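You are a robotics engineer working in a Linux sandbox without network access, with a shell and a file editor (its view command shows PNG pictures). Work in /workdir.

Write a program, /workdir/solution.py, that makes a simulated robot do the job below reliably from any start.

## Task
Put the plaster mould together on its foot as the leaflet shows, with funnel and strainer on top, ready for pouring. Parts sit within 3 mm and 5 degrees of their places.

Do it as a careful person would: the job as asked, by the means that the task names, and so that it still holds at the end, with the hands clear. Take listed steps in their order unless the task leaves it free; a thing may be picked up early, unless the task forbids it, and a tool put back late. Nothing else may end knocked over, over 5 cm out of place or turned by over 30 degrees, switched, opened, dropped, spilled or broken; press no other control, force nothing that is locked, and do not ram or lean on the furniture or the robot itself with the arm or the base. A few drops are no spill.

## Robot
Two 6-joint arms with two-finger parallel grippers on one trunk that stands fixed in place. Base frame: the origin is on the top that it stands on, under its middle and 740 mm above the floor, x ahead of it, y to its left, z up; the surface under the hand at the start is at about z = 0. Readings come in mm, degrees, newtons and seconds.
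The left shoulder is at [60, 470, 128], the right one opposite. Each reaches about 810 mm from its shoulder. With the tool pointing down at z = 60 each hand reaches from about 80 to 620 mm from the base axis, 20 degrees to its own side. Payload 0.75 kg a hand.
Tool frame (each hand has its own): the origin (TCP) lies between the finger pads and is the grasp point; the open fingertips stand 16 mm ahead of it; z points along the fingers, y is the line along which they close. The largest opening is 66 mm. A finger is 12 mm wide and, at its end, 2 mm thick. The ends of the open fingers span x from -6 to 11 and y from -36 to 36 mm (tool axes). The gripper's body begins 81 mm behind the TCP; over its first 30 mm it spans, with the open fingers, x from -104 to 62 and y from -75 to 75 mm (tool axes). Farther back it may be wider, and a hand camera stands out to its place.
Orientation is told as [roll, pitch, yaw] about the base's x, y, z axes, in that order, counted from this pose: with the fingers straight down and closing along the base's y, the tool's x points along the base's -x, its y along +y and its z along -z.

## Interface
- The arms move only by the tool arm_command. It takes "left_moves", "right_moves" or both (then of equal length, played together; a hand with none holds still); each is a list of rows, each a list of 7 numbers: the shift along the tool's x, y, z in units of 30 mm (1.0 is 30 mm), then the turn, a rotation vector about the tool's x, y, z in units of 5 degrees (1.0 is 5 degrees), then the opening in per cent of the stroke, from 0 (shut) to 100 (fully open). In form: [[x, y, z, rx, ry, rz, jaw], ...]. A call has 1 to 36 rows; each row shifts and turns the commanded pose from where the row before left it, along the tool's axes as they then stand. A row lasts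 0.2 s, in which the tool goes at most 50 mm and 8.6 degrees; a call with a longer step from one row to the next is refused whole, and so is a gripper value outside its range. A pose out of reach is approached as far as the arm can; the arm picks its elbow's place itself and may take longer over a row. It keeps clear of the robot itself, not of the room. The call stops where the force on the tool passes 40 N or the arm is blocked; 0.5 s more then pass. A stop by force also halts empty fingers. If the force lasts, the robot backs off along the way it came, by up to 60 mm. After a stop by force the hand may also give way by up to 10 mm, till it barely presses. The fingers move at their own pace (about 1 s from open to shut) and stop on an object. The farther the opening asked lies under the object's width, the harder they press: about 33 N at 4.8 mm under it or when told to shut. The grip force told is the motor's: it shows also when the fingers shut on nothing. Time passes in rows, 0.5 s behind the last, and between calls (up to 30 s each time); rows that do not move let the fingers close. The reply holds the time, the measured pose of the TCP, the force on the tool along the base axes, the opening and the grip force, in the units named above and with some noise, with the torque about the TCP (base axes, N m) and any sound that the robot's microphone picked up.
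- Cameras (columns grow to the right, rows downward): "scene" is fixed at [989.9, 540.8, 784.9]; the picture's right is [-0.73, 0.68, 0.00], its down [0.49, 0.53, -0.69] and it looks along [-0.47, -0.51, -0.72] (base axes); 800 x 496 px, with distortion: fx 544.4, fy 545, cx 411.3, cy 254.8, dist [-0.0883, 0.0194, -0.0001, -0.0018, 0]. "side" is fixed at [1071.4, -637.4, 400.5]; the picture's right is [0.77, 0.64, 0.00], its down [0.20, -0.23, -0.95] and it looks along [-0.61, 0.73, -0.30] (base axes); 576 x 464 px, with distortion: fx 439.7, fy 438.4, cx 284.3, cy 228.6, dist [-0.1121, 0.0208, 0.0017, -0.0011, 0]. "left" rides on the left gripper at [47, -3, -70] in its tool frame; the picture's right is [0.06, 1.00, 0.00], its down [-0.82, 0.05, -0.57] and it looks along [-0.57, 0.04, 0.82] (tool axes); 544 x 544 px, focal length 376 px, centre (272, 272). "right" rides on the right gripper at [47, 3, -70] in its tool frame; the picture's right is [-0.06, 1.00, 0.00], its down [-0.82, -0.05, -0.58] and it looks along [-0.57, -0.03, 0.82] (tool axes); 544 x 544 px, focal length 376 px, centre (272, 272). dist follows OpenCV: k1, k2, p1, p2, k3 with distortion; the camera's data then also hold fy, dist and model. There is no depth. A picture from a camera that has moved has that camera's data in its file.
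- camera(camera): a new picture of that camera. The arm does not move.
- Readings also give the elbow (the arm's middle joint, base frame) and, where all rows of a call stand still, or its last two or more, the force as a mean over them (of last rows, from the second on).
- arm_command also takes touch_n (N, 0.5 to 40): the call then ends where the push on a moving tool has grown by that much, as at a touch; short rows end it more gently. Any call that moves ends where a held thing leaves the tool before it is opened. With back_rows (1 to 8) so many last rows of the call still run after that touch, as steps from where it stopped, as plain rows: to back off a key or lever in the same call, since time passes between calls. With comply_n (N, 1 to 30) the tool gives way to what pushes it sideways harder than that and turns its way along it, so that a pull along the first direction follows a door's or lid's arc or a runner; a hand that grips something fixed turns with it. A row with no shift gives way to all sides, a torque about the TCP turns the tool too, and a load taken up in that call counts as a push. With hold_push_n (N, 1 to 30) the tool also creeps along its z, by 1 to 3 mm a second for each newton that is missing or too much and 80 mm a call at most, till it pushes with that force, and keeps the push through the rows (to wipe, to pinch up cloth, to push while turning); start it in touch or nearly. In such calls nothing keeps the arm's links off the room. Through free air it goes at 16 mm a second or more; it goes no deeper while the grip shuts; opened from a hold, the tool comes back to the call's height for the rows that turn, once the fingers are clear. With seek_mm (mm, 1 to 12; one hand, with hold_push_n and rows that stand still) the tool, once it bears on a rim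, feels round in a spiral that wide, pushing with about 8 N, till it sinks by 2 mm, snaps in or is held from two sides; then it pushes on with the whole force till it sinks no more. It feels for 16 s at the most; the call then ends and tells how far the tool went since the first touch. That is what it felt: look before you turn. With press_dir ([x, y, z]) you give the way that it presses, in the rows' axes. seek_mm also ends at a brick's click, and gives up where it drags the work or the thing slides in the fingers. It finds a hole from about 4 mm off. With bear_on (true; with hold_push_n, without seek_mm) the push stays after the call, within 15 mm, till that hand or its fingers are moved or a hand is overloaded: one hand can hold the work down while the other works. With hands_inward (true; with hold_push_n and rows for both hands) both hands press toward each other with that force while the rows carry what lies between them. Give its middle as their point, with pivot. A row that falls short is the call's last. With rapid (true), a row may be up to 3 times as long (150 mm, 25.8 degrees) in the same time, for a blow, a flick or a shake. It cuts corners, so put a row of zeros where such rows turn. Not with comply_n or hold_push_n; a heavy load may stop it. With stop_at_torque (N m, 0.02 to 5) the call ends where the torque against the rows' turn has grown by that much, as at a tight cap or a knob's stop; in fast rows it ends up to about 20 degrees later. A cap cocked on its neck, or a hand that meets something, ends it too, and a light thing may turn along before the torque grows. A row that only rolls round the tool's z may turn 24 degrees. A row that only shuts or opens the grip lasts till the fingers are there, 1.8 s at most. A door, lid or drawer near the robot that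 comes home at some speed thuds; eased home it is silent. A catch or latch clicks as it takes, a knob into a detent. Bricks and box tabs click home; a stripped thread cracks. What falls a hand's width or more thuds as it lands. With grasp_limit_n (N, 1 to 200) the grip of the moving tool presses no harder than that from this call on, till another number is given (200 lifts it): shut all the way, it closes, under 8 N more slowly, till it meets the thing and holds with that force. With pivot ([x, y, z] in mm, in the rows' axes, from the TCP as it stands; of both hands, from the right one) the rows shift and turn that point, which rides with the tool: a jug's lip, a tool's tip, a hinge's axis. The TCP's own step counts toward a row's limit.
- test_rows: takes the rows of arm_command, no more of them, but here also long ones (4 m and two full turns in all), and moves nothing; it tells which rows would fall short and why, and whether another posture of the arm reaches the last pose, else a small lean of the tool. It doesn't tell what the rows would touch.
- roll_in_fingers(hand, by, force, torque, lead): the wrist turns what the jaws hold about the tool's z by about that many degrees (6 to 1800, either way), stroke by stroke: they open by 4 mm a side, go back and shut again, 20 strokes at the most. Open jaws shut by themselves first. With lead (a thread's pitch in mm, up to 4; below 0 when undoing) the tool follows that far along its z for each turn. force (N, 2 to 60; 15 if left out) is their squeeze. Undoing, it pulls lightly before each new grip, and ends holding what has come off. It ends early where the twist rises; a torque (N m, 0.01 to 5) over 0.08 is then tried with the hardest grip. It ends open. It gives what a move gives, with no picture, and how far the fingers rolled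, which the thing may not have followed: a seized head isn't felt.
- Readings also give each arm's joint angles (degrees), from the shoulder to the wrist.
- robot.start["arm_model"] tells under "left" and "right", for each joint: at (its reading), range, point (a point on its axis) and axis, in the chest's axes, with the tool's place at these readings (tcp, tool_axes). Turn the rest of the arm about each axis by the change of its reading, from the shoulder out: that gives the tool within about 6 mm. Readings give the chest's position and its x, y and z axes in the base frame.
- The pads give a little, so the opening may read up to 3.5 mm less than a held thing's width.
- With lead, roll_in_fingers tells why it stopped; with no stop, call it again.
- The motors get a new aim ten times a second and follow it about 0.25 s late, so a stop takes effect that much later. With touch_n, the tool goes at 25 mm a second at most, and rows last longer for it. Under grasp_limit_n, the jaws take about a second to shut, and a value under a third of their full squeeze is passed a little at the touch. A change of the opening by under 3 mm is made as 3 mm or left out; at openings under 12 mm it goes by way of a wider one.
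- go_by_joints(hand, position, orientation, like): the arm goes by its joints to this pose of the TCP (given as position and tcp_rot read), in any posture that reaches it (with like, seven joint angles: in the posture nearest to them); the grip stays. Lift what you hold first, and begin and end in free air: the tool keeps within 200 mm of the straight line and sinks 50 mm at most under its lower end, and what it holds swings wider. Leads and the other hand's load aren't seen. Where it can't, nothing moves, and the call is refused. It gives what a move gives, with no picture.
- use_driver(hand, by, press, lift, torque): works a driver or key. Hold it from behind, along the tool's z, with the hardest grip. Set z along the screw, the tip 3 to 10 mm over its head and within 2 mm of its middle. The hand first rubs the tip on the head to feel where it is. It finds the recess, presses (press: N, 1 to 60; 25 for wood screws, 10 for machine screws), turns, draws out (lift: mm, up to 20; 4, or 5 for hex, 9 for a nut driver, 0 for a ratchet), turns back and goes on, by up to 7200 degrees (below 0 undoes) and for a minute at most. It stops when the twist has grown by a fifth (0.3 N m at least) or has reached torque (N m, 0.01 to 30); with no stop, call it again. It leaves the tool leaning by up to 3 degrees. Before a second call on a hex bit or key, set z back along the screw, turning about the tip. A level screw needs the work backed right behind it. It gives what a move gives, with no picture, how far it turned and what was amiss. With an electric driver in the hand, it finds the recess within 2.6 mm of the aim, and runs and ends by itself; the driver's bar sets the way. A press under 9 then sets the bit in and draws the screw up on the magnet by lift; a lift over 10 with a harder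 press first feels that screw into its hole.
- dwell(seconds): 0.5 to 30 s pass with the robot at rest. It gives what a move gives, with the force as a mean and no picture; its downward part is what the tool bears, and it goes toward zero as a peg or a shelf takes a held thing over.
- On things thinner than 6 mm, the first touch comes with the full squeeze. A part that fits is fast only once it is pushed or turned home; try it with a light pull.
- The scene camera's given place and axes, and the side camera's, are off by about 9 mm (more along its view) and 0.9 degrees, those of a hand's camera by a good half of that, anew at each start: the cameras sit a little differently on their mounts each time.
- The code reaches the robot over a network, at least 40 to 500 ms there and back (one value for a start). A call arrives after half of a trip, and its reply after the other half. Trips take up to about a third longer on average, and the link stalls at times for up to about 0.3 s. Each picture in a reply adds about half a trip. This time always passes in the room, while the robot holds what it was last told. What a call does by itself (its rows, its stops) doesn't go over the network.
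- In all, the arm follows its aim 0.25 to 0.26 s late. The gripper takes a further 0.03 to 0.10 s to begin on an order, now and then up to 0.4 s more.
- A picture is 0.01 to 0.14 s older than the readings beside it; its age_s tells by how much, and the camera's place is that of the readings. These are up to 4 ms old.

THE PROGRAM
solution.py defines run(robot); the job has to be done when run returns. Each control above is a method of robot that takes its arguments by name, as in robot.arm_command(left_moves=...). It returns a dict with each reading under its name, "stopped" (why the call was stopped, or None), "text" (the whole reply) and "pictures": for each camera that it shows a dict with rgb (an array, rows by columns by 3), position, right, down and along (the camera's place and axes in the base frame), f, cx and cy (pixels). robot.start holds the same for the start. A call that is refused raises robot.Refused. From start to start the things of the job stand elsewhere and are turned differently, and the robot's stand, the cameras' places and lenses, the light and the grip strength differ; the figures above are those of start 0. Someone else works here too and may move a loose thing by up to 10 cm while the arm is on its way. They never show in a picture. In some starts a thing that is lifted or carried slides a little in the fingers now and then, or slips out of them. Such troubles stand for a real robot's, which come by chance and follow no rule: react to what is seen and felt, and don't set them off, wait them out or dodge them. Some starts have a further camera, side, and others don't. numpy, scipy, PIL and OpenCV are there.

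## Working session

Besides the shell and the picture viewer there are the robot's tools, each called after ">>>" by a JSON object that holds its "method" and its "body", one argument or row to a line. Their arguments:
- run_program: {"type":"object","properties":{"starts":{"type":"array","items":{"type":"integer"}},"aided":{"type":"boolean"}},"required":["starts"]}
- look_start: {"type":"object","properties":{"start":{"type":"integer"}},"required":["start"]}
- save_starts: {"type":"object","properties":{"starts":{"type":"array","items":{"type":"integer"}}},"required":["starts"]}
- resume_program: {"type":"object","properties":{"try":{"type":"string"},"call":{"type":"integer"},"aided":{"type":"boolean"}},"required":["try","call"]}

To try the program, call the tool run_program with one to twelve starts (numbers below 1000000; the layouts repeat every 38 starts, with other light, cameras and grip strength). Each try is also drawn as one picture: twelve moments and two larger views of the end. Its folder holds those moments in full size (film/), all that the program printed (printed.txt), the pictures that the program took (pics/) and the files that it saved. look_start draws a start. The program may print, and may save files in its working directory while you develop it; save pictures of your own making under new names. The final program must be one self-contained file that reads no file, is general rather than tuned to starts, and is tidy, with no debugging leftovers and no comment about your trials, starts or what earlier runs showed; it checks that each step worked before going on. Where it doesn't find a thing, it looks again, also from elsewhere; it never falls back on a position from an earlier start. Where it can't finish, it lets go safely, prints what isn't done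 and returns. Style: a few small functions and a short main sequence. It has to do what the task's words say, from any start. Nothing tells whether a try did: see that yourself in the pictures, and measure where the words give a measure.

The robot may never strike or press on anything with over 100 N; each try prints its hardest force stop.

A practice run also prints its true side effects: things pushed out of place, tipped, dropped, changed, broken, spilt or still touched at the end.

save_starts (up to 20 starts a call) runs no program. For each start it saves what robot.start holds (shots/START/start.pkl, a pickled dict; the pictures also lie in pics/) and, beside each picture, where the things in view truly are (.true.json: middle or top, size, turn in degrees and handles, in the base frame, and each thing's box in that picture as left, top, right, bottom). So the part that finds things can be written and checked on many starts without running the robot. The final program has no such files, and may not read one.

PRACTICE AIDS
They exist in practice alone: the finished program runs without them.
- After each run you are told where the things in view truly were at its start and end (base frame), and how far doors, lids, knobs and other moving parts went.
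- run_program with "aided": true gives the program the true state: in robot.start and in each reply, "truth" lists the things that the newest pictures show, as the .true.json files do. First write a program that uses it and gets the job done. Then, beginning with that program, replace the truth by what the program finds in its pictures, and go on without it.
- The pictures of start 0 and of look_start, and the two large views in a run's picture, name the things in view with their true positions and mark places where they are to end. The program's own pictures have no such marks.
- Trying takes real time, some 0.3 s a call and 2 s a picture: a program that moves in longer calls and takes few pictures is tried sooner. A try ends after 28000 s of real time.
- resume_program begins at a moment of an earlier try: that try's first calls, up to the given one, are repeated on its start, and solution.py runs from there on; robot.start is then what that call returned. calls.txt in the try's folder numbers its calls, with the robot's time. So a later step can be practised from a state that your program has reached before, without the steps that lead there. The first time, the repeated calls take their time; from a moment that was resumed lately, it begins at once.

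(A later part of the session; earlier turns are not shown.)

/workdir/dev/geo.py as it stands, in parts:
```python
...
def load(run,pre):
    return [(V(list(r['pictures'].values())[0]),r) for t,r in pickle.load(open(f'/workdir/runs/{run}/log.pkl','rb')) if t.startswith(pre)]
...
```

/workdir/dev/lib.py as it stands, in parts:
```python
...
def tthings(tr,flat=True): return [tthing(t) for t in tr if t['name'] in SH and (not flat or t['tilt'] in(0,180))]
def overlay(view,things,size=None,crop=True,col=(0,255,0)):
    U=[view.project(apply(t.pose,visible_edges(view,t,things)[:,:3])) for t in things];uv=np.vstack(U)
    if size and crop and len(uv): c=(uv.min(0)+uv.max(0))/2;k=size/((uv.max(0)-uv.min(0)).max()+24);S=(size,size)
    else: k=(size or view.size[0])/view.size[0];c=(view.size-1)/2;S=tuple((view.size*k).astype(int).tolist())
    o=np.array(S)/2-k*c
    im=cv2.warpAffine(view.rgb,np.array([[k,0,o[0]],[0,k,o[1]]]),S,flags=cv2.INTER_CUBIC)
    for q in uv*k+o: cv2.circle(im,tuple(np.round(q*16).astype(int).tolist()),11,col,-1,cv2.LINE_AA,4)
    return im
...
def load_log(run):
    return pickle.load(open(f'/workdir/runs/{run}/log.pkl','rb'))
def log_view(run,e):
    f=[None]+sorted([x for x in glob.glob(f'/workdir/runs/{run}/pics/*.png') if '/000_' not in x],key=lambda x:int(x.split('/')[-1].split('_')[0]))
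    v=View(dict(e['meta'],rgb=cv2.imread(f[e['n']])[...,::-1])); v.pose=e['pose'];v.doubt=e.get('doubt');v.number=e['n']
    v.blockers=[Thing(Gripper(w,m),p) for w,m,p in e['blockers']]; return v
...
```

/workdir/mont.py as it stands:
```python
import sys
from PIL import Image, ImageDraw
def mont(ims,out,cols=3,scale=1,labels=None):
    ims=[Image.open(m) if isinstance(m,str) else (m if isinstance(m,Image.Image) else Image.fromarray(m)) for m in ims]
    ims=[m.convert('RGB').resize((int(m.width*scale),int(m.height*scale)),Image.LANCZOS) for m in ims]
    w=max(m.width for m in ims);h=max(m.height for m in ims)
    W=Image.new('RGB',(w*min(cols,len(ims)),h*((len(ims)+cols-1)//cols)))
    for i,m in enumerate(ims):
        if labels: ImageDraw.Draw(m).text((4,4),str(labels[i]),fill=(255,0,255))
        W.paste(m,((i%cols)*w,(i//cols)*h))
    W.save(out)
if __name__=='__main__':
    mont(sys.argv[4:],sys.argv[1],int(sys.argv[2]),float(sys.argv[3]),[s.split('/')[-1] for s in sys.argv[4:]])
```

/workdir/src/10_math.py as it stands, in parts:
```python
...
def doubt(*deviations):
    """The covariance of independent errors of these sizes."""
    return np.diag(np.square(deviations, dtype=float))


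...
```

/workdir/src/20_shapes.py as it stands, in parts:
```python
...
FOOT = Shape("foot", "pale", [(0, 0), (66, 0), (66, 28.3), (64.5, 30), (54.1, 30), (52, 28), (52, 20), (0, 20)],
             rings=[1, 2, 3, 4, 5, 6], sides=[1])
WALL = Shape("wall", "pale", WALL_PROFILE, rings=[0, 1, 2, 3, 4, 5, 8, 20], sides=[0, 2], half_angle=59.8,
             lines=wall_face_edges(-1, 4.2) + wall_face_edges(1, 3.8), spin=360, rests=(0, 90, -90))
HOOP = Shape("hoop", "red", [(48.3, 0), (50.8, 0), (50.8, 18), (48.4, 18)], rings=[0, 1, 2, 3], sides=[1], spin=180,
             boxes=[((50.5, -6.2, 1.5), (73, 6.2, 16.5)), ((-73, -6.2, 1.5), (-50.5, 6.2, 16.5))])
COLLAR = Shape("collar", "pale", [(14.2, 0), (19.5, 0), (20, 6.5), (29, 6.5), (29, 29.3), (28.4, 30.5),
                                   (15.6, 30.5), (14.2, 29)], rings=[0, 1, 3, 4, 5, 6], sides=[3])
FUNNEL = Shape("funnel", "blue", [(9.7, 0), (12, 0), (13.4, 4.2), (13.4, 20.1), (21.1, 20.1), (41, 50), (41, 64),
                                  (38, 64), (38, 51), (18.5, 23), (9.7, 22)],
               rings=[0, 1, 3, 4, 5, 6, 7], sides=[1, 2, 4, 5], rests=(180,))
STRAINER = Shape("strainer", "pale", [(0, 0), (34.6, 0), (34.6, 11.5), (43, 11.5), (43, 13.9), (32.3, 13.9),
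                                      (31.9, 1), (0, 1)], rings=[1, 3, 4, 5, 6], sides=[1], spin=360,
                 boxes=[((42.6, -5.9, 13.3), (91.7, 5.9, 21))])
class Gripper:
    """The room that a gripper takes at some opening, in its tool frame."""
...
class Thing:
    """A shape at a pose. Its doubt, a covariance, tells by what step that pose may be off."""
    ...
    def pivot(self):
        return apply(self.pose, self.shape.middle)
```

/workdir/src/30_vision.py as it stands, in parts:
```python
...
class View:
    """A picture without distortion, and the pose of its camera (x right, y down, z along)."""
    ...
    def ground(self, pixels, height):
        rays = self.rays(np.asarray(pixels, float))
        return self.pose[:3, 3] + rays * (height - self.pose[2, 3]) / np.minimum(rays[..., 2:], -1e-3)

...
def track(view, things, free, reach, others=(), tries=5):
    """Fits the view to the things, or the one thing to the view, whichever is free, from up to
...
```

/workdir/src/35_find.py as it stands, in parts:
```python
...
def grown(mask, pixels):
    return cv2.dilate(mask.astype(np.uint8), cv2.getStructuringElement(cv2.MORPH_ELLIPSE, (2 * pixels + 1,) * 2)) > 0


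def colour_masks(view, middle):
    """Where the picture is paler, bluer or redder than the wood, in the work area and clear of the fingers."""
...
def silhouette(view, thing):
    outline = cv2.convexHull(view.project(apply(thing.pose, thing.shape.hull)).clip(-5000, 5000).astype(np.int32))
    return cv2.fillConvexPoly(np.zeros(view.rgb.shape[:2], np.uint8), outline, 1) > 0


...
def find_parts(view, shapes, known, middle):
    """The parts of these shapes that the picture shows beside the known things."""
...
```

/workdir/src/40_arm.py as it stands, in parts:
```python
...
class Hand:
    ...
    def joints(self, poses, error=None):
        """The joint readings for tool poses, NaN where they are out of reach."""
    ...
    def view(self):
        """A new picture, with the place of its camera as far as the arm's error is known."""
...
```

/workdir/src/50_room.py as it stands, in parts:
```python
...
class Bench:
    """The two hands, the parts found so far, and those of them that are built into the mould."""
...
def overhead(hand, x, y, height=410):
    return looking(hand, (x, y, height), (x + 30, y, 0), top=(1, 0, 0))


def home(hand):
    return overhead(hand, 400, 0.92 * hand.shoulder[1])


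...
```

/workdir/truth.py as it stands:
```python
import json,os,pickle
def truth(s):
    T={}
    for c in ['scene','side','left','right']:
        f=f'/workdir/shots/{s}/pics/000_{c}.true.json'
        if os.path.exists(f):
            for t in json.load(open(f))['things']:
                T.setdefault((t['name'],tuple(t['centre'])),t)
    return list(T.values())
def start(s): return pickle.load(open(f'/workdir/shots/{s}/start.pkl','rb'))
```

>>> {"method": "run_program", "body": {
  "starts": [10,0,1,3],
  "aided": true
}}

```text
start 10: the program ran to its end; ended at 14 s after 4 calls; force stops 0; side effects: none; picture: runs/014_start10/film.png
truly, at the start (base frame, mm): mould foot middle [470.0, -10.0, 15.0], turned 90.0 degrees; mould wall middle [591.0, -352.0, 55.0], turned 105.0 degrees; mould wall middle [497.0, -249.0, 55.0], turned -170.0 degrees; mould wall middle [394.0, -347.0, 55.0], turned 50.0 degrees; mould hoop middle [590.0, 245.0, 19.0], turned 100.0 degrees; pouring collar middle [510.0, 350.0, 25.0], turned 90.0 degrees; slip funnel middle [460.0, 225.0, 42.0], turned 180.0 degrees; slip strainer middle [370.0, 402.0, 21.0], turned 66.0 degrees; mould leaflet middle [171.0, -2.0, 133.0], turned 88.0 degrees; mould fittings board middle [495.0, 280.0, 5.0], turned 90.0 degrees; mould wall board middle [495.0, -300.0, 5.0], turned 90.0 degrees
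truly, at the end (base frame, mm): mould foot middle [470.0, -10.0, 15.0], turned 90.0 degrees; mould wall middle [591.0, -352.0, 55.0], turned 105.0 degrees; mould wall middle [497.0, -249.0, 55.0], turned -170.0 degrees; mould wall middle [394.0, -347.0, 55.0], turned 50.0 degrees; mould hoop middle [590.0, 245.0, 19.0], turned 100.0 degrees; pouring collar middle [510.0, 350.0, 25.0], turned 90.0 degrees; slip funnel middle [460.0, 225.0, 42.0], turned 180.0 degrees; slip strainer middle [370.0, 402.0, 21.0], turned 66.0 degrees; mould fittings board middle [495.0, 280.0, 5.0], turned 90.0 degrees; mould leaflet middle [171.0, -2.0, 133.0], turned 88.0 degrees; mould wall board middle [495.0, -300.0, 5.0], turned 90.0 degrees
   11 survey 1 right [ 0.2 -0.  -0.  -1.5 -0.9 -0.4 -1.6 -0.  -0.1] ['hoop', 'foot']
   11  locate 2 right [ 0.2 -0.   0.  -1.6 -1.  -0.3 -2.1 -0.1 -0.2] [0.67]
   11 TROUBLE the right arm cannot reach there
Traceback (most recent call last):
  File "solution.py", line 1344, in run
    try: _run(_Spy(robot))
         ~~~~^^^^^^^^^^^^^
  File "solution.py", line 1267, in run
    find_foot(bench)
    ~~~~~~~~~^^^^^^^
  File "solution.py", line 1065, in find_foot
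    travel(bench, hand, home(hand))
    ~~~~~~^^^^^^^^^^^^^^^^^^^^^^^^^
  File "solution.py", line 830, in travel
    raise Trouble(f"the {hand.side} arm cannot reach there")
<run_path>.Trouble: the right arm cannot reach there
   11 END cpu 2 views 2

start 0: the program ran to its end; ended at 108 s after 35 calls; force stops 0; side effects: none; picture: runs/014_start0/film.png
truly, at the start (base frame, mm): mould foot middle [470.0, 40.0, 15.0], turned 90.0 degrees; mould wall middle [586.0, -317.0, 55.0], turned -174.0 degrees; mould wall middle [497.0, -199.0, 55.0], turned -170.0 degrees; mould wall middle [394.0, -297.0, 55.0], turned 50.0 degrees; mould hoop middle [590.0, 295.0, 19.0], turned 100.0 degrees; pouring collar middle [510.0, 400.0, 25.0], turned 90.0 degrees; slip funnel middle [460.0, 275.0, 42.0], turned 180.0 degrees; slip strainer middle [380.0, 391.0, 21.0], turned -11.0 degrees; mould leaflet middle [164.0, 66.0, 133.0], turned 91.0 degrees; mould wall board middle [495.0, -250.0, 5.0], turned 90.0 degrees; mould fittings board middle [495.0, 330.0, 5.0], turned 90.0 degrees
truly, at the end (base frame, mm): mould foot middle [470.0, 40.0, 15.0], turned 90.0 degrees; mould wall middle [586.0, -317.0, 55.0], turned -174.0 degrees; mould wall middle [367.0, -49.0, 45.0], turned -62.0 degrees; mould wall middle [394.0, -297.0, 55.0], turned 50.0 degrees; mould hoop middle [590.0, 295.0, 19.0], turned 100.0 degrees; pouring collar middle [510.0, 400.0, 25.0], turned 90.0 degrees; slip funnel middle [460.0, 275.0, 42.0], turned 180.0 degrees; slip strainer middle [380.0, 391.0, 21.0], turned -11.0 degrees; mould wall board middle [495.0, -250.0, 5.0], turned 90.0 degrees; mould leaflet middle [164.0, 66.0, 133.0], turned 91.0 degrees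; mould fittings board middle [495.0, 330.0, 5.0], turned 90.0 degrees
llar', 'funnel', 'strainer', 'wall']
   44     wall [ 597.4 -273.7    8.3] yaw -111.7 tilt 0.1 0.79 est-true [12.7  3.3 -1.7] yaw 2.3 truetilt 0
   44     wall [ 501.7 -157.5   10.8] yaw -107.8 tilt 0.1 0.75 est-true [7.9 0.9 0.7] yaw 2.2 truetilt 0
   44     foot [459.9  53.3   0. ] yaw 0.0 tilt 0.0 0.67 est-true [0. 0. 0.] yaw 0.0 truetilt 0
   44     hoop [584.4 308.1   9.6] yaw 99.2 tilt 0.9 0.85 est-true [ 4.7 -0.3 -0.4] yaw -0.8 truetilt 0
   44     collar [499.2 410.3  10.6] yaw 0.0 tilt 0.0 0.83 est-true [-0.7 -2.9  0.8] yaw 0.0 truetilt 0
   44     funnel [448.1 285.6  71.3] yaw -180.0 tilt 179.9 0.84 est-true [-1.8 -2.6 -2.7] yaw 0.0 truetilt 180
   44     strainer [340.2 410.8   9.9] yaw -9.5 tilt 20.8 0.80 est-true [-2.4  0.3 -9.6] yaw 1.5 truetilt 0
   44     wall [ 401.9 -313.5   10.7] yaw 111.8 tilt 0.1 0.83 est-true [ 5.9 -4.3  0.7] yaw 1.8 truetilt 0
   44 spots 56
   44 PLAN wall table right cost 2.25 grip az 7 lean 0 goal [330.4 -40.    0. ] yaw 0.0 tilt 0.0 call 12
   61  sight 6 wall 0.79 moved [-3.  -3.  -0.1  0.4 -0.3 -0.6] est-true [ 4.9 -2.1  0.7] yaw 1.6 truetilt 0
   66  sight 7 wall 0.80 moved [ 0.  -0.1  0.3 -0.  -0.1 -0. ] est-true [ 4.9 -2.3  0.9] yaw 1.6 truetilt 0
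   69  sight 8 wall 0.78 moved [-0.2 -0.3 -0.1 -0.  -0.1 -0.1] est-true [ 4.8 -2.6  0.8] yaw 1.5 truetilt 0
   72  jaw right 0 -> 30.4
   74  sight 9 wall 0.79 moved [ 0.2  1.2  0.3 -0.5  0.4 -0.6] est-true [ 4.3 -2.2  1.4] yaw 1.2 truetilt 1
   74 PLAN wall table right cost 2.25 grip az 6 lean 1 goal [330.4 -40.    0. ] yaw 0.0 tilt 0.0 call 24
   83  sight 10 wall 0.80 moved [ 2.1  0.8 -0.1 -0.1 -0.2  0. ] est-true [ 1.4 -3.4  0.6] yaw 1.7 truetilt 1
   93  jaw right 44 -> 44.4
   95 PLAN wall seat left cost 0.67 grip az 10 lean 18 goal [459.7  53.6  20. ] yaw 120.0 tilt 0.0 call 32
  107  sight 11 wall 0.80 moved [ 0.  0.  0. -0.  0.  0.] est-true [ 2.9 -1.7 -1.8] yaw 1.7 truetilt 0
  107 TROUBLE the wall is not where it was
Traceback (most recent call last):
  File "solution.py", line 1344, in run
    try: _run(_Spy(robot))
         ~~~~^^^^^^^^^^^^^
  File "solution.py", line 1270, in run
    install(bench, shape, azimuth)
    ~~~~~~~^^^^^^^^^^^^^^^^^^^^^^^
  File "solution.py", line 1251, in install
    take(bench, hand, thing, route.grip)
    ~~~~^^^^^^^^^^^^^^^^^^^^^^^^^^^^^^^^
  File "solution.py", line 1138, in take
    raise Trouble(f"the {thing.shape.name} is not where it was")
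<run_path>.Trouble: the wall is not where it was
  107 END cpu 14 views 11

start 1: the program ran to its end; ended at 106 s after 37 calls; force stops 0; side effects: none; picture: runs/014_start1/film.png
truly, at the start (base frame, mm): mould foot middle [470.0, 90.0, 15.0], turned 90.0 degrees; mould wall middle [520.0, -300.0, 55.0], turned 70.0 degrees; mould wall middle [497.0, -149.0, 55.0], turned -170.0 degrees; mould wall middle [394.0, -247.0, 55.0], turned 50.0 degrees; mould hoop middle [590.0, 345.0, 19.0], turned 100.0 degrees; pouring collar middle [510.0, 450.0, 25.0], turned 90.0 degrees; slip funnel middle [460.0, 325.0, 42.0], turned 180.0 degrees; slip strainer middle [328.0, 452.0, 19.0], turned 111.0 degrees; mould leaflet middle [170.0, 103.0, 133.0], turned 91.0 degrees; mould wall board middle [495.0, -200.0, 5.0], turned 90.0 degrees; mould fittings board middle [495.0, 380.0, 5.0], turned 90.0 degrees
truly, at the end (base frame, mm): mould foot middle [470.0, 90.0, 15.0], turned 90.0 degrees; mould wall middle [520.0, -300.0, 55.0], turned 70.0 degrees; mould wall middle [398.0, -12.0, 45.0], turned -60.0 degrees; mould wall middle [394.0, -247.0, 55.0], turned 50.0 degrees; mould hoop middle [590.0, 345.0, 19.0], turned 100.0 degrees; pouring collar middle [510.0, 450.0, 25.0], turned 90.0 degrees; slip funnel middle [460.0, 325.0, 42.0], turned 180.0 degrees; slip strainer middle [328.0, 452.0, 19.0], turned 111.0 degrees; mould wall board middle [495.0, -200.0, 5.0], turned 90.0 degrees; mould leaflet middle [170.0, 103.0, 133.0], turned 91.0 degrees; mould fittings board middle [495.0, 380.0, 5.0], turned 90.0 degrees
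l', 'strainer', 'wall']
   42     wall [ 545.9 -305.2    5.4] yaw 132.3 tilt 0.1 0.91 est-true [ 2.5 19.9 -4.6] yaw 2.3 truetilt 0
   42     wall [ 499.5 -107.     8.9] yaw -107.0 tilt 0.0 0.80 est-true [-7.3 19.9 -1.2] yaw 3.0 truetilt 0
   42     hoop [600.2 338.4  10. ] yaw 98.3 tilt 1.2 0.87 est-true [ 6.9 -1.2 -0. ] yaw -1.7 truetilt 0
   42     foot [473.1  84.6   0. ] yaw 0.0 tilt 0.0 0.78 est-true [0. 0. 0.] yaw 0.0 truetilt 0
   42     collar [510.6 445.9   9.6] yaw -0.0 tilt 0.0 0.84 est-true [-2.6  1.2 -0.1] yaw 0.0 truetilt 0
   42     funnel [460.5 320.8  70.4] yaw 180.0 tilt 179.9 0.83 est-true [-2.6  1.2 -3.6] yaw 0.0 truetilt 180
   42     strainer [337.3 424.7  13.8] yaw 108.8 tilt 10.5 0.61 est-true [-4.   2.8  3.1] yaw -2.2 truetilt 21
   42     wall [ 406.8 -278.4   10.5] yaw 110.1 tilt 0.1 0.84 est-true [-1.7 -0.2  0.5] yaw 0.1 truetilt 0
   42 spots 59
   42 PLAN wall table right cost 1.70 grip az 5 lean 6 goal [370.4 -20.    0. ] yaw 0.0 tilt 0.0 call 14
   60  sight 7 wall 0.77 moved [  5.3 -19.9   2.5  -0.2  -0.1  -2.8] est-true [-1.   0.1  1.3] yaw 0.2 truetilt 0
   64  sight 8 wall 0.81 moved [-0.1  0.3  0.2  0.  -0.  -0. ] est-true [-1.2  0.4  1.5] yaw 0.1 truetilt 0
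   67  sight 9 wall 0.76 moved [ 0.2  0.1 -0.4 -0.   0.   0. ] est-true [-1.   0.5  1.1] yaw 0.1 truetilt 0
   71  jaw right 0 -> 30.6
   72  sight 10 wall 0.81 moved [ 0.2 -0.5  0.3  0.6 -0.2 -0.6] est-true [-1.5  0.6  1.7] yaw 0.6 truetilt 0
   72 PLAN wall table right cost 1.70 grip az 4 lean 6 goal [370.4 -20.    0. ] yaw 0.0 tilt 0.0 call 26
   82  sight 11 wall 0.79 moved [-0.6 -2.4 -0.6 -0.2 -0.2  0. ] est-true [-1.6  0.4 -0. ] yaw -0.3 truetilt 0
   91  jaw right 45 -> 44.4
   94 PLAN wall seat left cost 0.16 grip az 9 lean 12 goal [472.9  85.   20. ] yaw 120.0 tilt 0.0 call 34
  105  sight 12 wall 0.79 moved [ 0.  0.  0. -0. -0. -0.] est-true [-3.  -1.6 -5.9] yaw -0.0 truetilt 0
  105 TROUBLE the wall is not where it was
Traceback (most recent call last):
  File "solution.py", line 1344, in run
    try: _run(_Spy(robot))
         ~~~~^^^^^^^^^^^^^
  File "solution.py", line 1270, in run
    install(bench, shape, azimuth)
    ~~~~~~~^^^^^^^^^^^^^^^^^^^^^^^
  File "solution.py", line 1251, in install
    take(bench, hand, thing, route.grip)
    ~~~~^^^^^^^^^^^^^^^^^^^^^^^^^^^^^^^^
  File "solution.py", line 1138, in take
    raise Trouble(f"the {thing.shape.name} is not where it was")
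<run_path>.Trouble: the wall is not where it was
  105 END cpu 18 views 12

start 3: the program ran to its end; ended at 23 s after 4 calls; force stops 0; side effects: none; picture: runs/014_start3/film.png
truly, at the start (base frame, mm): mould foot middle [473.0, -58.0, 15.0], turned 90.0 degrees; mould wall middle [591.0, -402.0, 55.0], turned 105.0 degrees; mould wall middle [497.0, -299.0, 55.0], turned -170.0 degrees; mould wall middle [394.0, -397.0, 55.0], turned 50.0 degrees; mould hoop middle [590.0, 195.0, 19.0], turned 100.0 degrees; pouring collar middle [510.0, 300.0, 25.0], turned 90.0 degrees; slip funnel middle [460.0, 175.0, 42.0], turned 180.0 degrees; slip strainer middle [352.0, 280.0, 21.0], turned 93.0 degrees; mould leaflet middle [171.0, -40.0, 133.0], turned 90.0 degrees; mould fittings board middle [495.0, 230.0, 5.0], turned 90.0 degrees; mould wall board middle [495.0, -350.0, 5.0], turned 90.0 degrees
truly, at the end (base frame, mm): mould foot middle [473.0, -58.0, 15.0], turned 90.0 degrees; mould wall middle [591.0, -402.0, 55.0], turned 105.0 degrees; mould wall middle [497.0, -299.0, 55.0], turned -170.0 degrees; mould wall middle [394.0, -397.0, 55.0], turned 50.0 degrees; mould hoop middle [590.0, 195.0, 19.0], turned 100.0 degrees; pouring collar middle [510.0, 300.0, 25.0], turned 90.0 degrees; slip funnel middle [460.0, 175.0, 42.0], turned 180.0 degrees; slip strainer middle [352.0, 280.0, 21.0], turned 93.0 degrees; mould leaflet middle [171.0, -40.0, 133.0], turned 90.0 degrees; mould fittings board middle [495.0, 230.0, 5.0], turned 90.0 degrees
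   13 survey 1 right [0. 0. 0. 0. 0. 0. 0. 0. 0.] ['hoop']
   13 STOPPED arm_command stopped in row 33 (left hand): the arm was blocked (hand on the other arm); the commanded pose is now the measured one
   23 TROUBLE the left arm was stopped: stopped in row 33 (left hand): the arm was blocked (hand on the other arm); the commanded pose is now the measured one
Traceback (most recent call last):
  File "solution.py", line 1344, in run
    try: _run(_Spy(robot))
         ~~~~^^^^^^^^^^^^^
  File "solution.py", line 1267, in run
    find_foot(bench)
    ~~~~~~~~~^^^^^^^
  File "solution.py", line 1059, in find_foot
    hand = look_down(bench, x, y)
  File "solution.py", line 1051, in look_down
    travel(bench, hand, next((pose for pose in poses if joint_margin(hand.joints(pose)) > 0), home(hand)))
    ~~~~~~^^^^^^^^^^^^^^^^^^^^^^^^^^^^^^^^^^^^^^^^^^^^^^^^^^^^^^^^^^^^^^^^^^^^^^^^^^^^^^^^^^^^^^^^^^^^^^^^
  File "solution.py", line 835, in travel
    return hand.swing(corners[1:])
           ~~~~~~~~~~^^^^^^^^^^^^^
  File "solution.py", line 689, in swing
    self.follow(np.array(path[1:]))
    ~~~~~~~~~~~^^^^^^^^^^^^^^^^^^^^
  File "solution.py", line 1293, in new
    r = old(*a, **k)
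  File "solution.py", line 678, in follow
    self.send(self.links(np.array(aims), AS_READ)[1])
    ~~~~~~~~~^^^^^^^^^^^^^^^^^^^^^^^^^^^^^^^^^^^^^^^^
  File "solution.py", line 667, in send
    raise Trouble(f"the {self.side} arm was stopped: {self.reading['stopped']}")
<run_path>.Trouble: the left arm was stopped: stopped in row 33 (left hand): the arm was blocked (hand on the other arm); the commanded pose is now the measured one
   23 END cpu 3 views 1
```

```bash
cd /workdir && python mont.py v/a.png 2 0.6 runs/014_start0/d011* runs/014_start1/d012* runs/014_start3/d001* runs/014_start1/d001*; cd dev; python - <<'E'
from lib import *
class Rb: pass
rb=Rb();rb.start=start(10);b=Bench(rb)
for h in b.hands:
    print(h.side,h.joints(home(h)),home(h)[:3,3])
    for y in (-20,-150,-290,-430,-500): print(y,h.joints(overhead(h,400,y if h.side=='right' else -y)))
E
head -8 ../runs/014_start1/printed.txt ../runs/014_start0/printed.txt
```

```text
left [ -9.95 -25.2  104.54   7.57  61.76 171.91] [405.34 433.05 326.53]
-20 [-64.19    nan    nan    nan    nan    nan]
-150 [-55.79   6.62  71.56  32.68  79.17 127.59]
-290 [-39.66 -13.77  94.78  26.17  68.88 140.51]
-430 [-10.59 -25.12 104.48   8.02  61.83 171.2 ]
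-500 [   7.64  -25.46  104.73   -5.14   61.46 -168.43]
right [   9.36  -23.79  101.01   -6.78   64.02 -173.67] [ 410.04 -433.7   338.48]
-20 [63.55   nan   nan   nan   nan   nan]
-150 [  55.      7.63   67.76  -31.81   81.14 -130.53]
-290 [  38.72  -12.75   91.37  -24.99   70.73 -143.33]
-430 [   9.94  -23.72  100.96   -7.18   64.07 -173.05]
-500 [ -7.86 -23.95 101.14   5.34  63.84 167.62]
==> ../runs/014_start1/printed.txt <==
   10 survey 1 right [-0.3  0.1  0.   3.8  0.8  0.4  4.  -1.5 -0.1] ['wall', 'wall']
   25 survey 2 left [-0.   0.2  0.1 -0.3  0.4  0.3  0.6 -0.4 -0.4] ['wall', 'wall', 'hoop', 'foot']
   25  locate 3 left [-0.   0.2  0.1 -0.3  0.4  0.3  0.7 -0.6 -0.4] [0.7]
   34  locate 4 right [-1.  -0.1 -0.1  2.8  2.1  1.8  9.  -5.1  0.1] [0.78]
   34 survey 4 right [-1.  -0.1 -0.1  2.8  2.1  1.8  9.  -5.1  0.1] ['wall', 'wall', 'hoop', 'foot']
   37 survey 5 left [-0.1  0.1  0.3 -0.3  1.1 -0.6  4.  -3.1  0.4] ['wall', 'wall', 'hoop', 'foot', 'collar', 'funnel', 'strainer']
   42 survey 6 right [-1.  -0.2  0.1  3.   2.   2.   9.2 -5.5 -0.3] ['wall', 'wall', 'hoop', 'foot', 'collar', 'funnel', 'strainer', 'wall']
   42     wall [ 545.9 -305.2    5.4] yaw 132.3 tilt 0.1 0.91 est-true [ 2.5 19.9 -4.6] yaw 2.3 truetilt 0

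==> ../runs/014_start0/printed.txt <==
   11 survey 1 right [-0.2  0.   0.   2.6  1.8 -0.7  4.1  0.7  0.9] ['wall', 'wall', 'foot']
   11  locate 2 right [-0.2  0.   0.   2.5  1.8 -0.8  4.1  1.2  1. ] [0.69]
   32  locate 3 left [-0.3 -0.3 -0.   2.4  0.9 -0.2 -6.6  3.3 -0.1] [0.67]
   32 survey 3 left [-0.3 -0.3 -0.   2.4  0.9 -0.2 -6.6  3.3 -0.1] ['wall', 'wall', 'foot', 'hoop']
   38 survey 4 left [-0.3 -0.5  0.2  2.5  0.7 -0.4 -7.5  3.9 -1.3] ['wall', 'wall', 'foot', 'hoop', 'collar', 'funnel', 'strainer']
   44 survey 5 right [-0.1 -0.1  0.2  2.5  1.9 -0.6  4.3  1.8  0.6] ['wall', 'wall', 'foot', 'hoop', 'collar', 'funnel', 'strainer', 'wall']
   44     wall [ 597.4 -273.7    8.3] yaw -111.7 tilt 0.1 0.79 est-true [12.7  3.3 -1.7] yaw 2.3 truetilt 0
   44     wall [ 501.7 -157.5   10.8] yaw -107.8 tilt 0.1 0.75 est-true [7.9 0.9 0.7] yaw 2.2 truetilt 0
```

View /workdir/v/a.png

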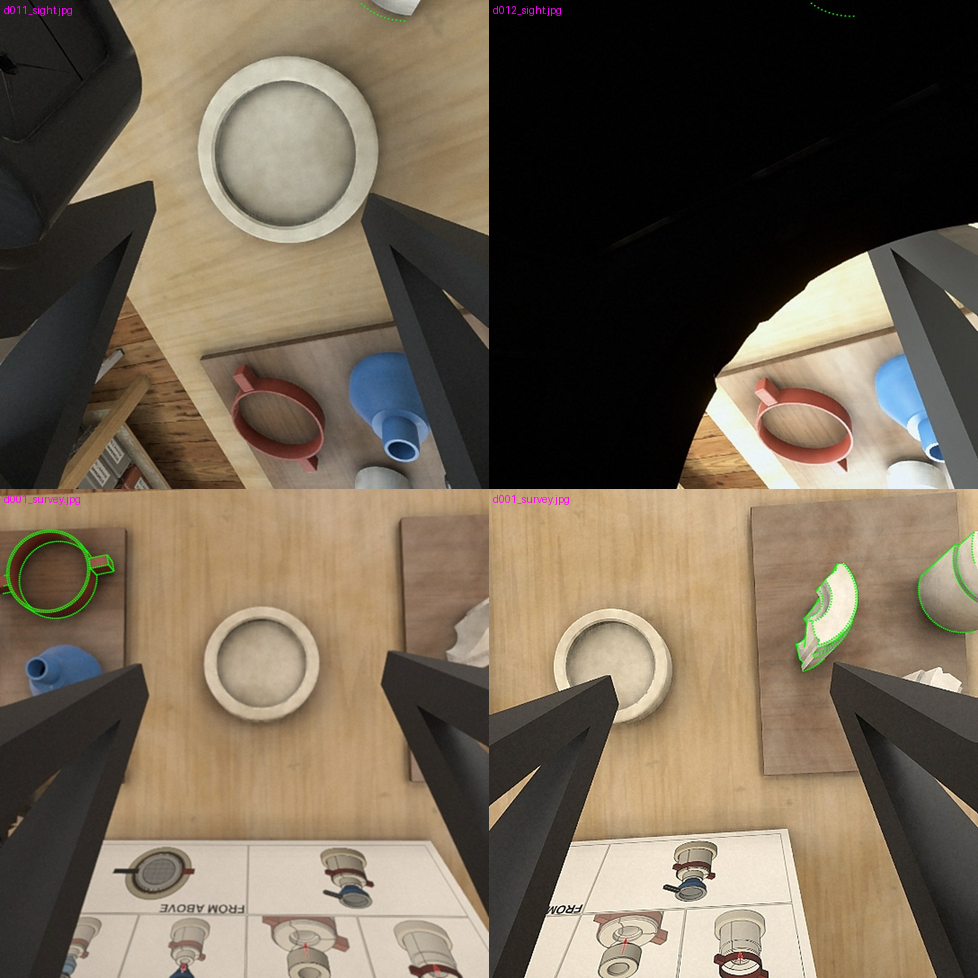

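```bash
cd /workdir/dev && cat > t14.py <<'E'
from lib import *
run,n=sys.argv[1],int(sys.argv[2]);e=load_log(run)[n-1];v=log_view(run,e)
masks,free=colour_masks(v,float(sys.argv[3]))
_m=merit
def merit(view,t,blob,free):
    r=_m(view,t,blob,free);print(t.shape.name,t.pivot,'%.2f %.2f'%(t.score,r));return r
F=find_parts(v,[FOOT,WALL,HOOP,COLLAR,FUNNEL,STRAINER],[],float(sys.argv[3]))
im=v.rgb.copy();im[masks['pale']]=im[masks['pale']]//2+np.array([0,0,120],np.uint8);im[~free]//=2
mont([im,overlay(v,F) if F else v.rgb],'../v/a.png',2,0.8)
E
python t14.py 014_start3 1 0
```

```text
(no output)
```

View /workdir/v/a.png

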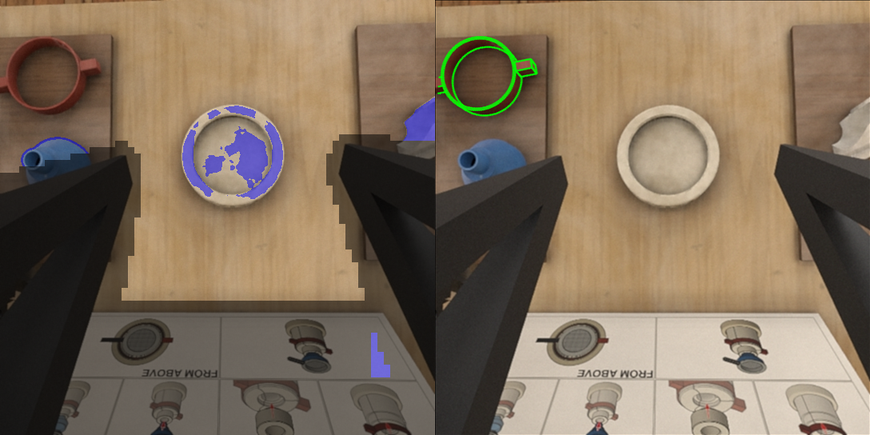

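```bash
cd /workdir/dev && cat > t15.py <<'E'
from lib import *
class Rb:
    def camera(s,camera): return s.r
V=[]
for f in sorted(glob.glob('../runs/010_start*')):
    st,L=pickle.load(open(f+'/log.pkl','rb'));rb=Rb();rb.start=st;b=Bench(rb);H={h.side:h for h in b.hands};s=int(f.split('start')[1])
    for side,r,rd in L:
        rb.r=r;H[side].reading=rd;v=H[side].view();v.blockers=v.blockers[:1];V.append((s,v))
for run in ('014_start3','014_start1','014_start0','012_start10'):
    for e in load_log(run)[:3]: V.append((int(run.split('start')[1]),log_view(run,e)))
out=[]
for s,v in V:
    tr=truth(s%38);T=tthings(tr);v.doubt=doubt(15,15,15,3,3,2);sc=track(v,T,v,45)
    if sc>0.5: v.cache={};out.append((s,v.rgb,v.pose,v.focus,v.centre,[(k.shape.width,k.shape.margin,k.pose) for k in v.blockers]))
pickle.dump(out,open('survey_views.pkl','wb'));print(len(V),len(out))
E
python t15.py; cat >> lib.py <<'E'
def survey_views():
    for s,rgb,pose,focus,centre,bl in pickle.load(open('/workdir/dev/survey_views.pkl','rb')):
        v=View(dict(rgb=rgb,f=focus[0],cx=centre[0]+.5,cy=centre[1]+.5,right=pose[:3,0],down=pose[:3,1],along=pose[:3,2],position=pose[:3,3]));v.blockers=[Thing(Gripper(w,m),p) for w,m,p in bl];yield s,v
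E
cat > t16.py <<'E'
from lib import *
R={}
for s,v in survey_views():
    tr=truth(s%38);T=tthings(tr);fy=[t for t in T if t.shape is FOOT][0].pivot[1];_,free=colour_masks(v,fy)
    log=np.log(cv2.GaussianBlur(v.smooth,(0,0),1)+5);blue=log[...,2]-log[...,0]
    g=v.ground(np.stack(np.meshgrid(*(np.arange(n) for n in v.size)),-1),5);anyp=np.zeros(free.shape,bool)
    for t in tthings(tr,False): anyp|=grown(silhouette(v,t),14)
    board=(abs(g[...,0]-495)<150)&(abs(abs(g[...,1]-fy)-290)<110)&free&~anyp
    table=~((abs(g[...,0]-495)<175)&(abs(abs(g[...,1]-fy)-290)<135))&free&~anyp&(abs(g[...,1])<560)&(g[...,0]<680)
    ref=np.median(blue[free]);ref2=np.percentile(blue[free],25);ref3=np.median(blue[table])
    for name,m in [('table',table),('board',board)]+[(t.shape.name,~grown(~silhouette(v,t),4)&free) for t in T if t.shape.colour=='pale']:
        if m.sum()>1500: R.setdefault(name,[]).append([np.percentile(blue[m],[10,50,90,99])-r for r in (ref,ref2,ref3)])
for k,x in R.items():
    x=np.array(x);print(k,len(x))
    for i in range(3): print('   ref',i,'min',x[:,i].min(0),'med',np.median(x[:,i],0),'max',x[:,i].max(0))
E
python t16.py
```

```text
Traceback (most recent call last):
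  File "/workdir/dev/t15.py", line 8, in <module>
    rb.r=r;H[side].reading=rd;v=H[side].view();v.blockers=v.blockers[:1];V.append((s,v))
           ~^^^^^^
KeyError: 'scene'
Traceback (most recent call last):
  File "/workdir/dev/t16.py", line 3, in <module>
    for s,v in survey_views():
               ~~~~~~~~~~~~^^
  File "/workdir/dev/lib.py", line 30, in survey_views
    for s,rgb,pose,focus,centre,bl in pickle.load(open('/workdir/dev/survey_views.pkl','rb')):
                                                  ~~~~^^^^^^^^^^^^^^^^^^^^^^^^^^^^^^^^^^^^^^
FileNotFoundError: [Errno 2] No such file or directory: '/workdir/dev/survey_views.pkl'
```

```bash
cd /workdir; ls; wc -l src/*
```

```text
b.sh
dev
mk.sh
mont.py
pics
runs
shots
solution.py
src
start0
truth.py
v
   86 src/10_math.py
  129 src/20_shapes.py
  244 src/30_vision.py
  109 src/35_find.py
  159 src/40_arm.py
  155 src/50_room.py
  130 src/55_grips.py
  108 src/60_look.py
  100 src/70_skills.py
   52 src/90_main.py
 1272 total
```

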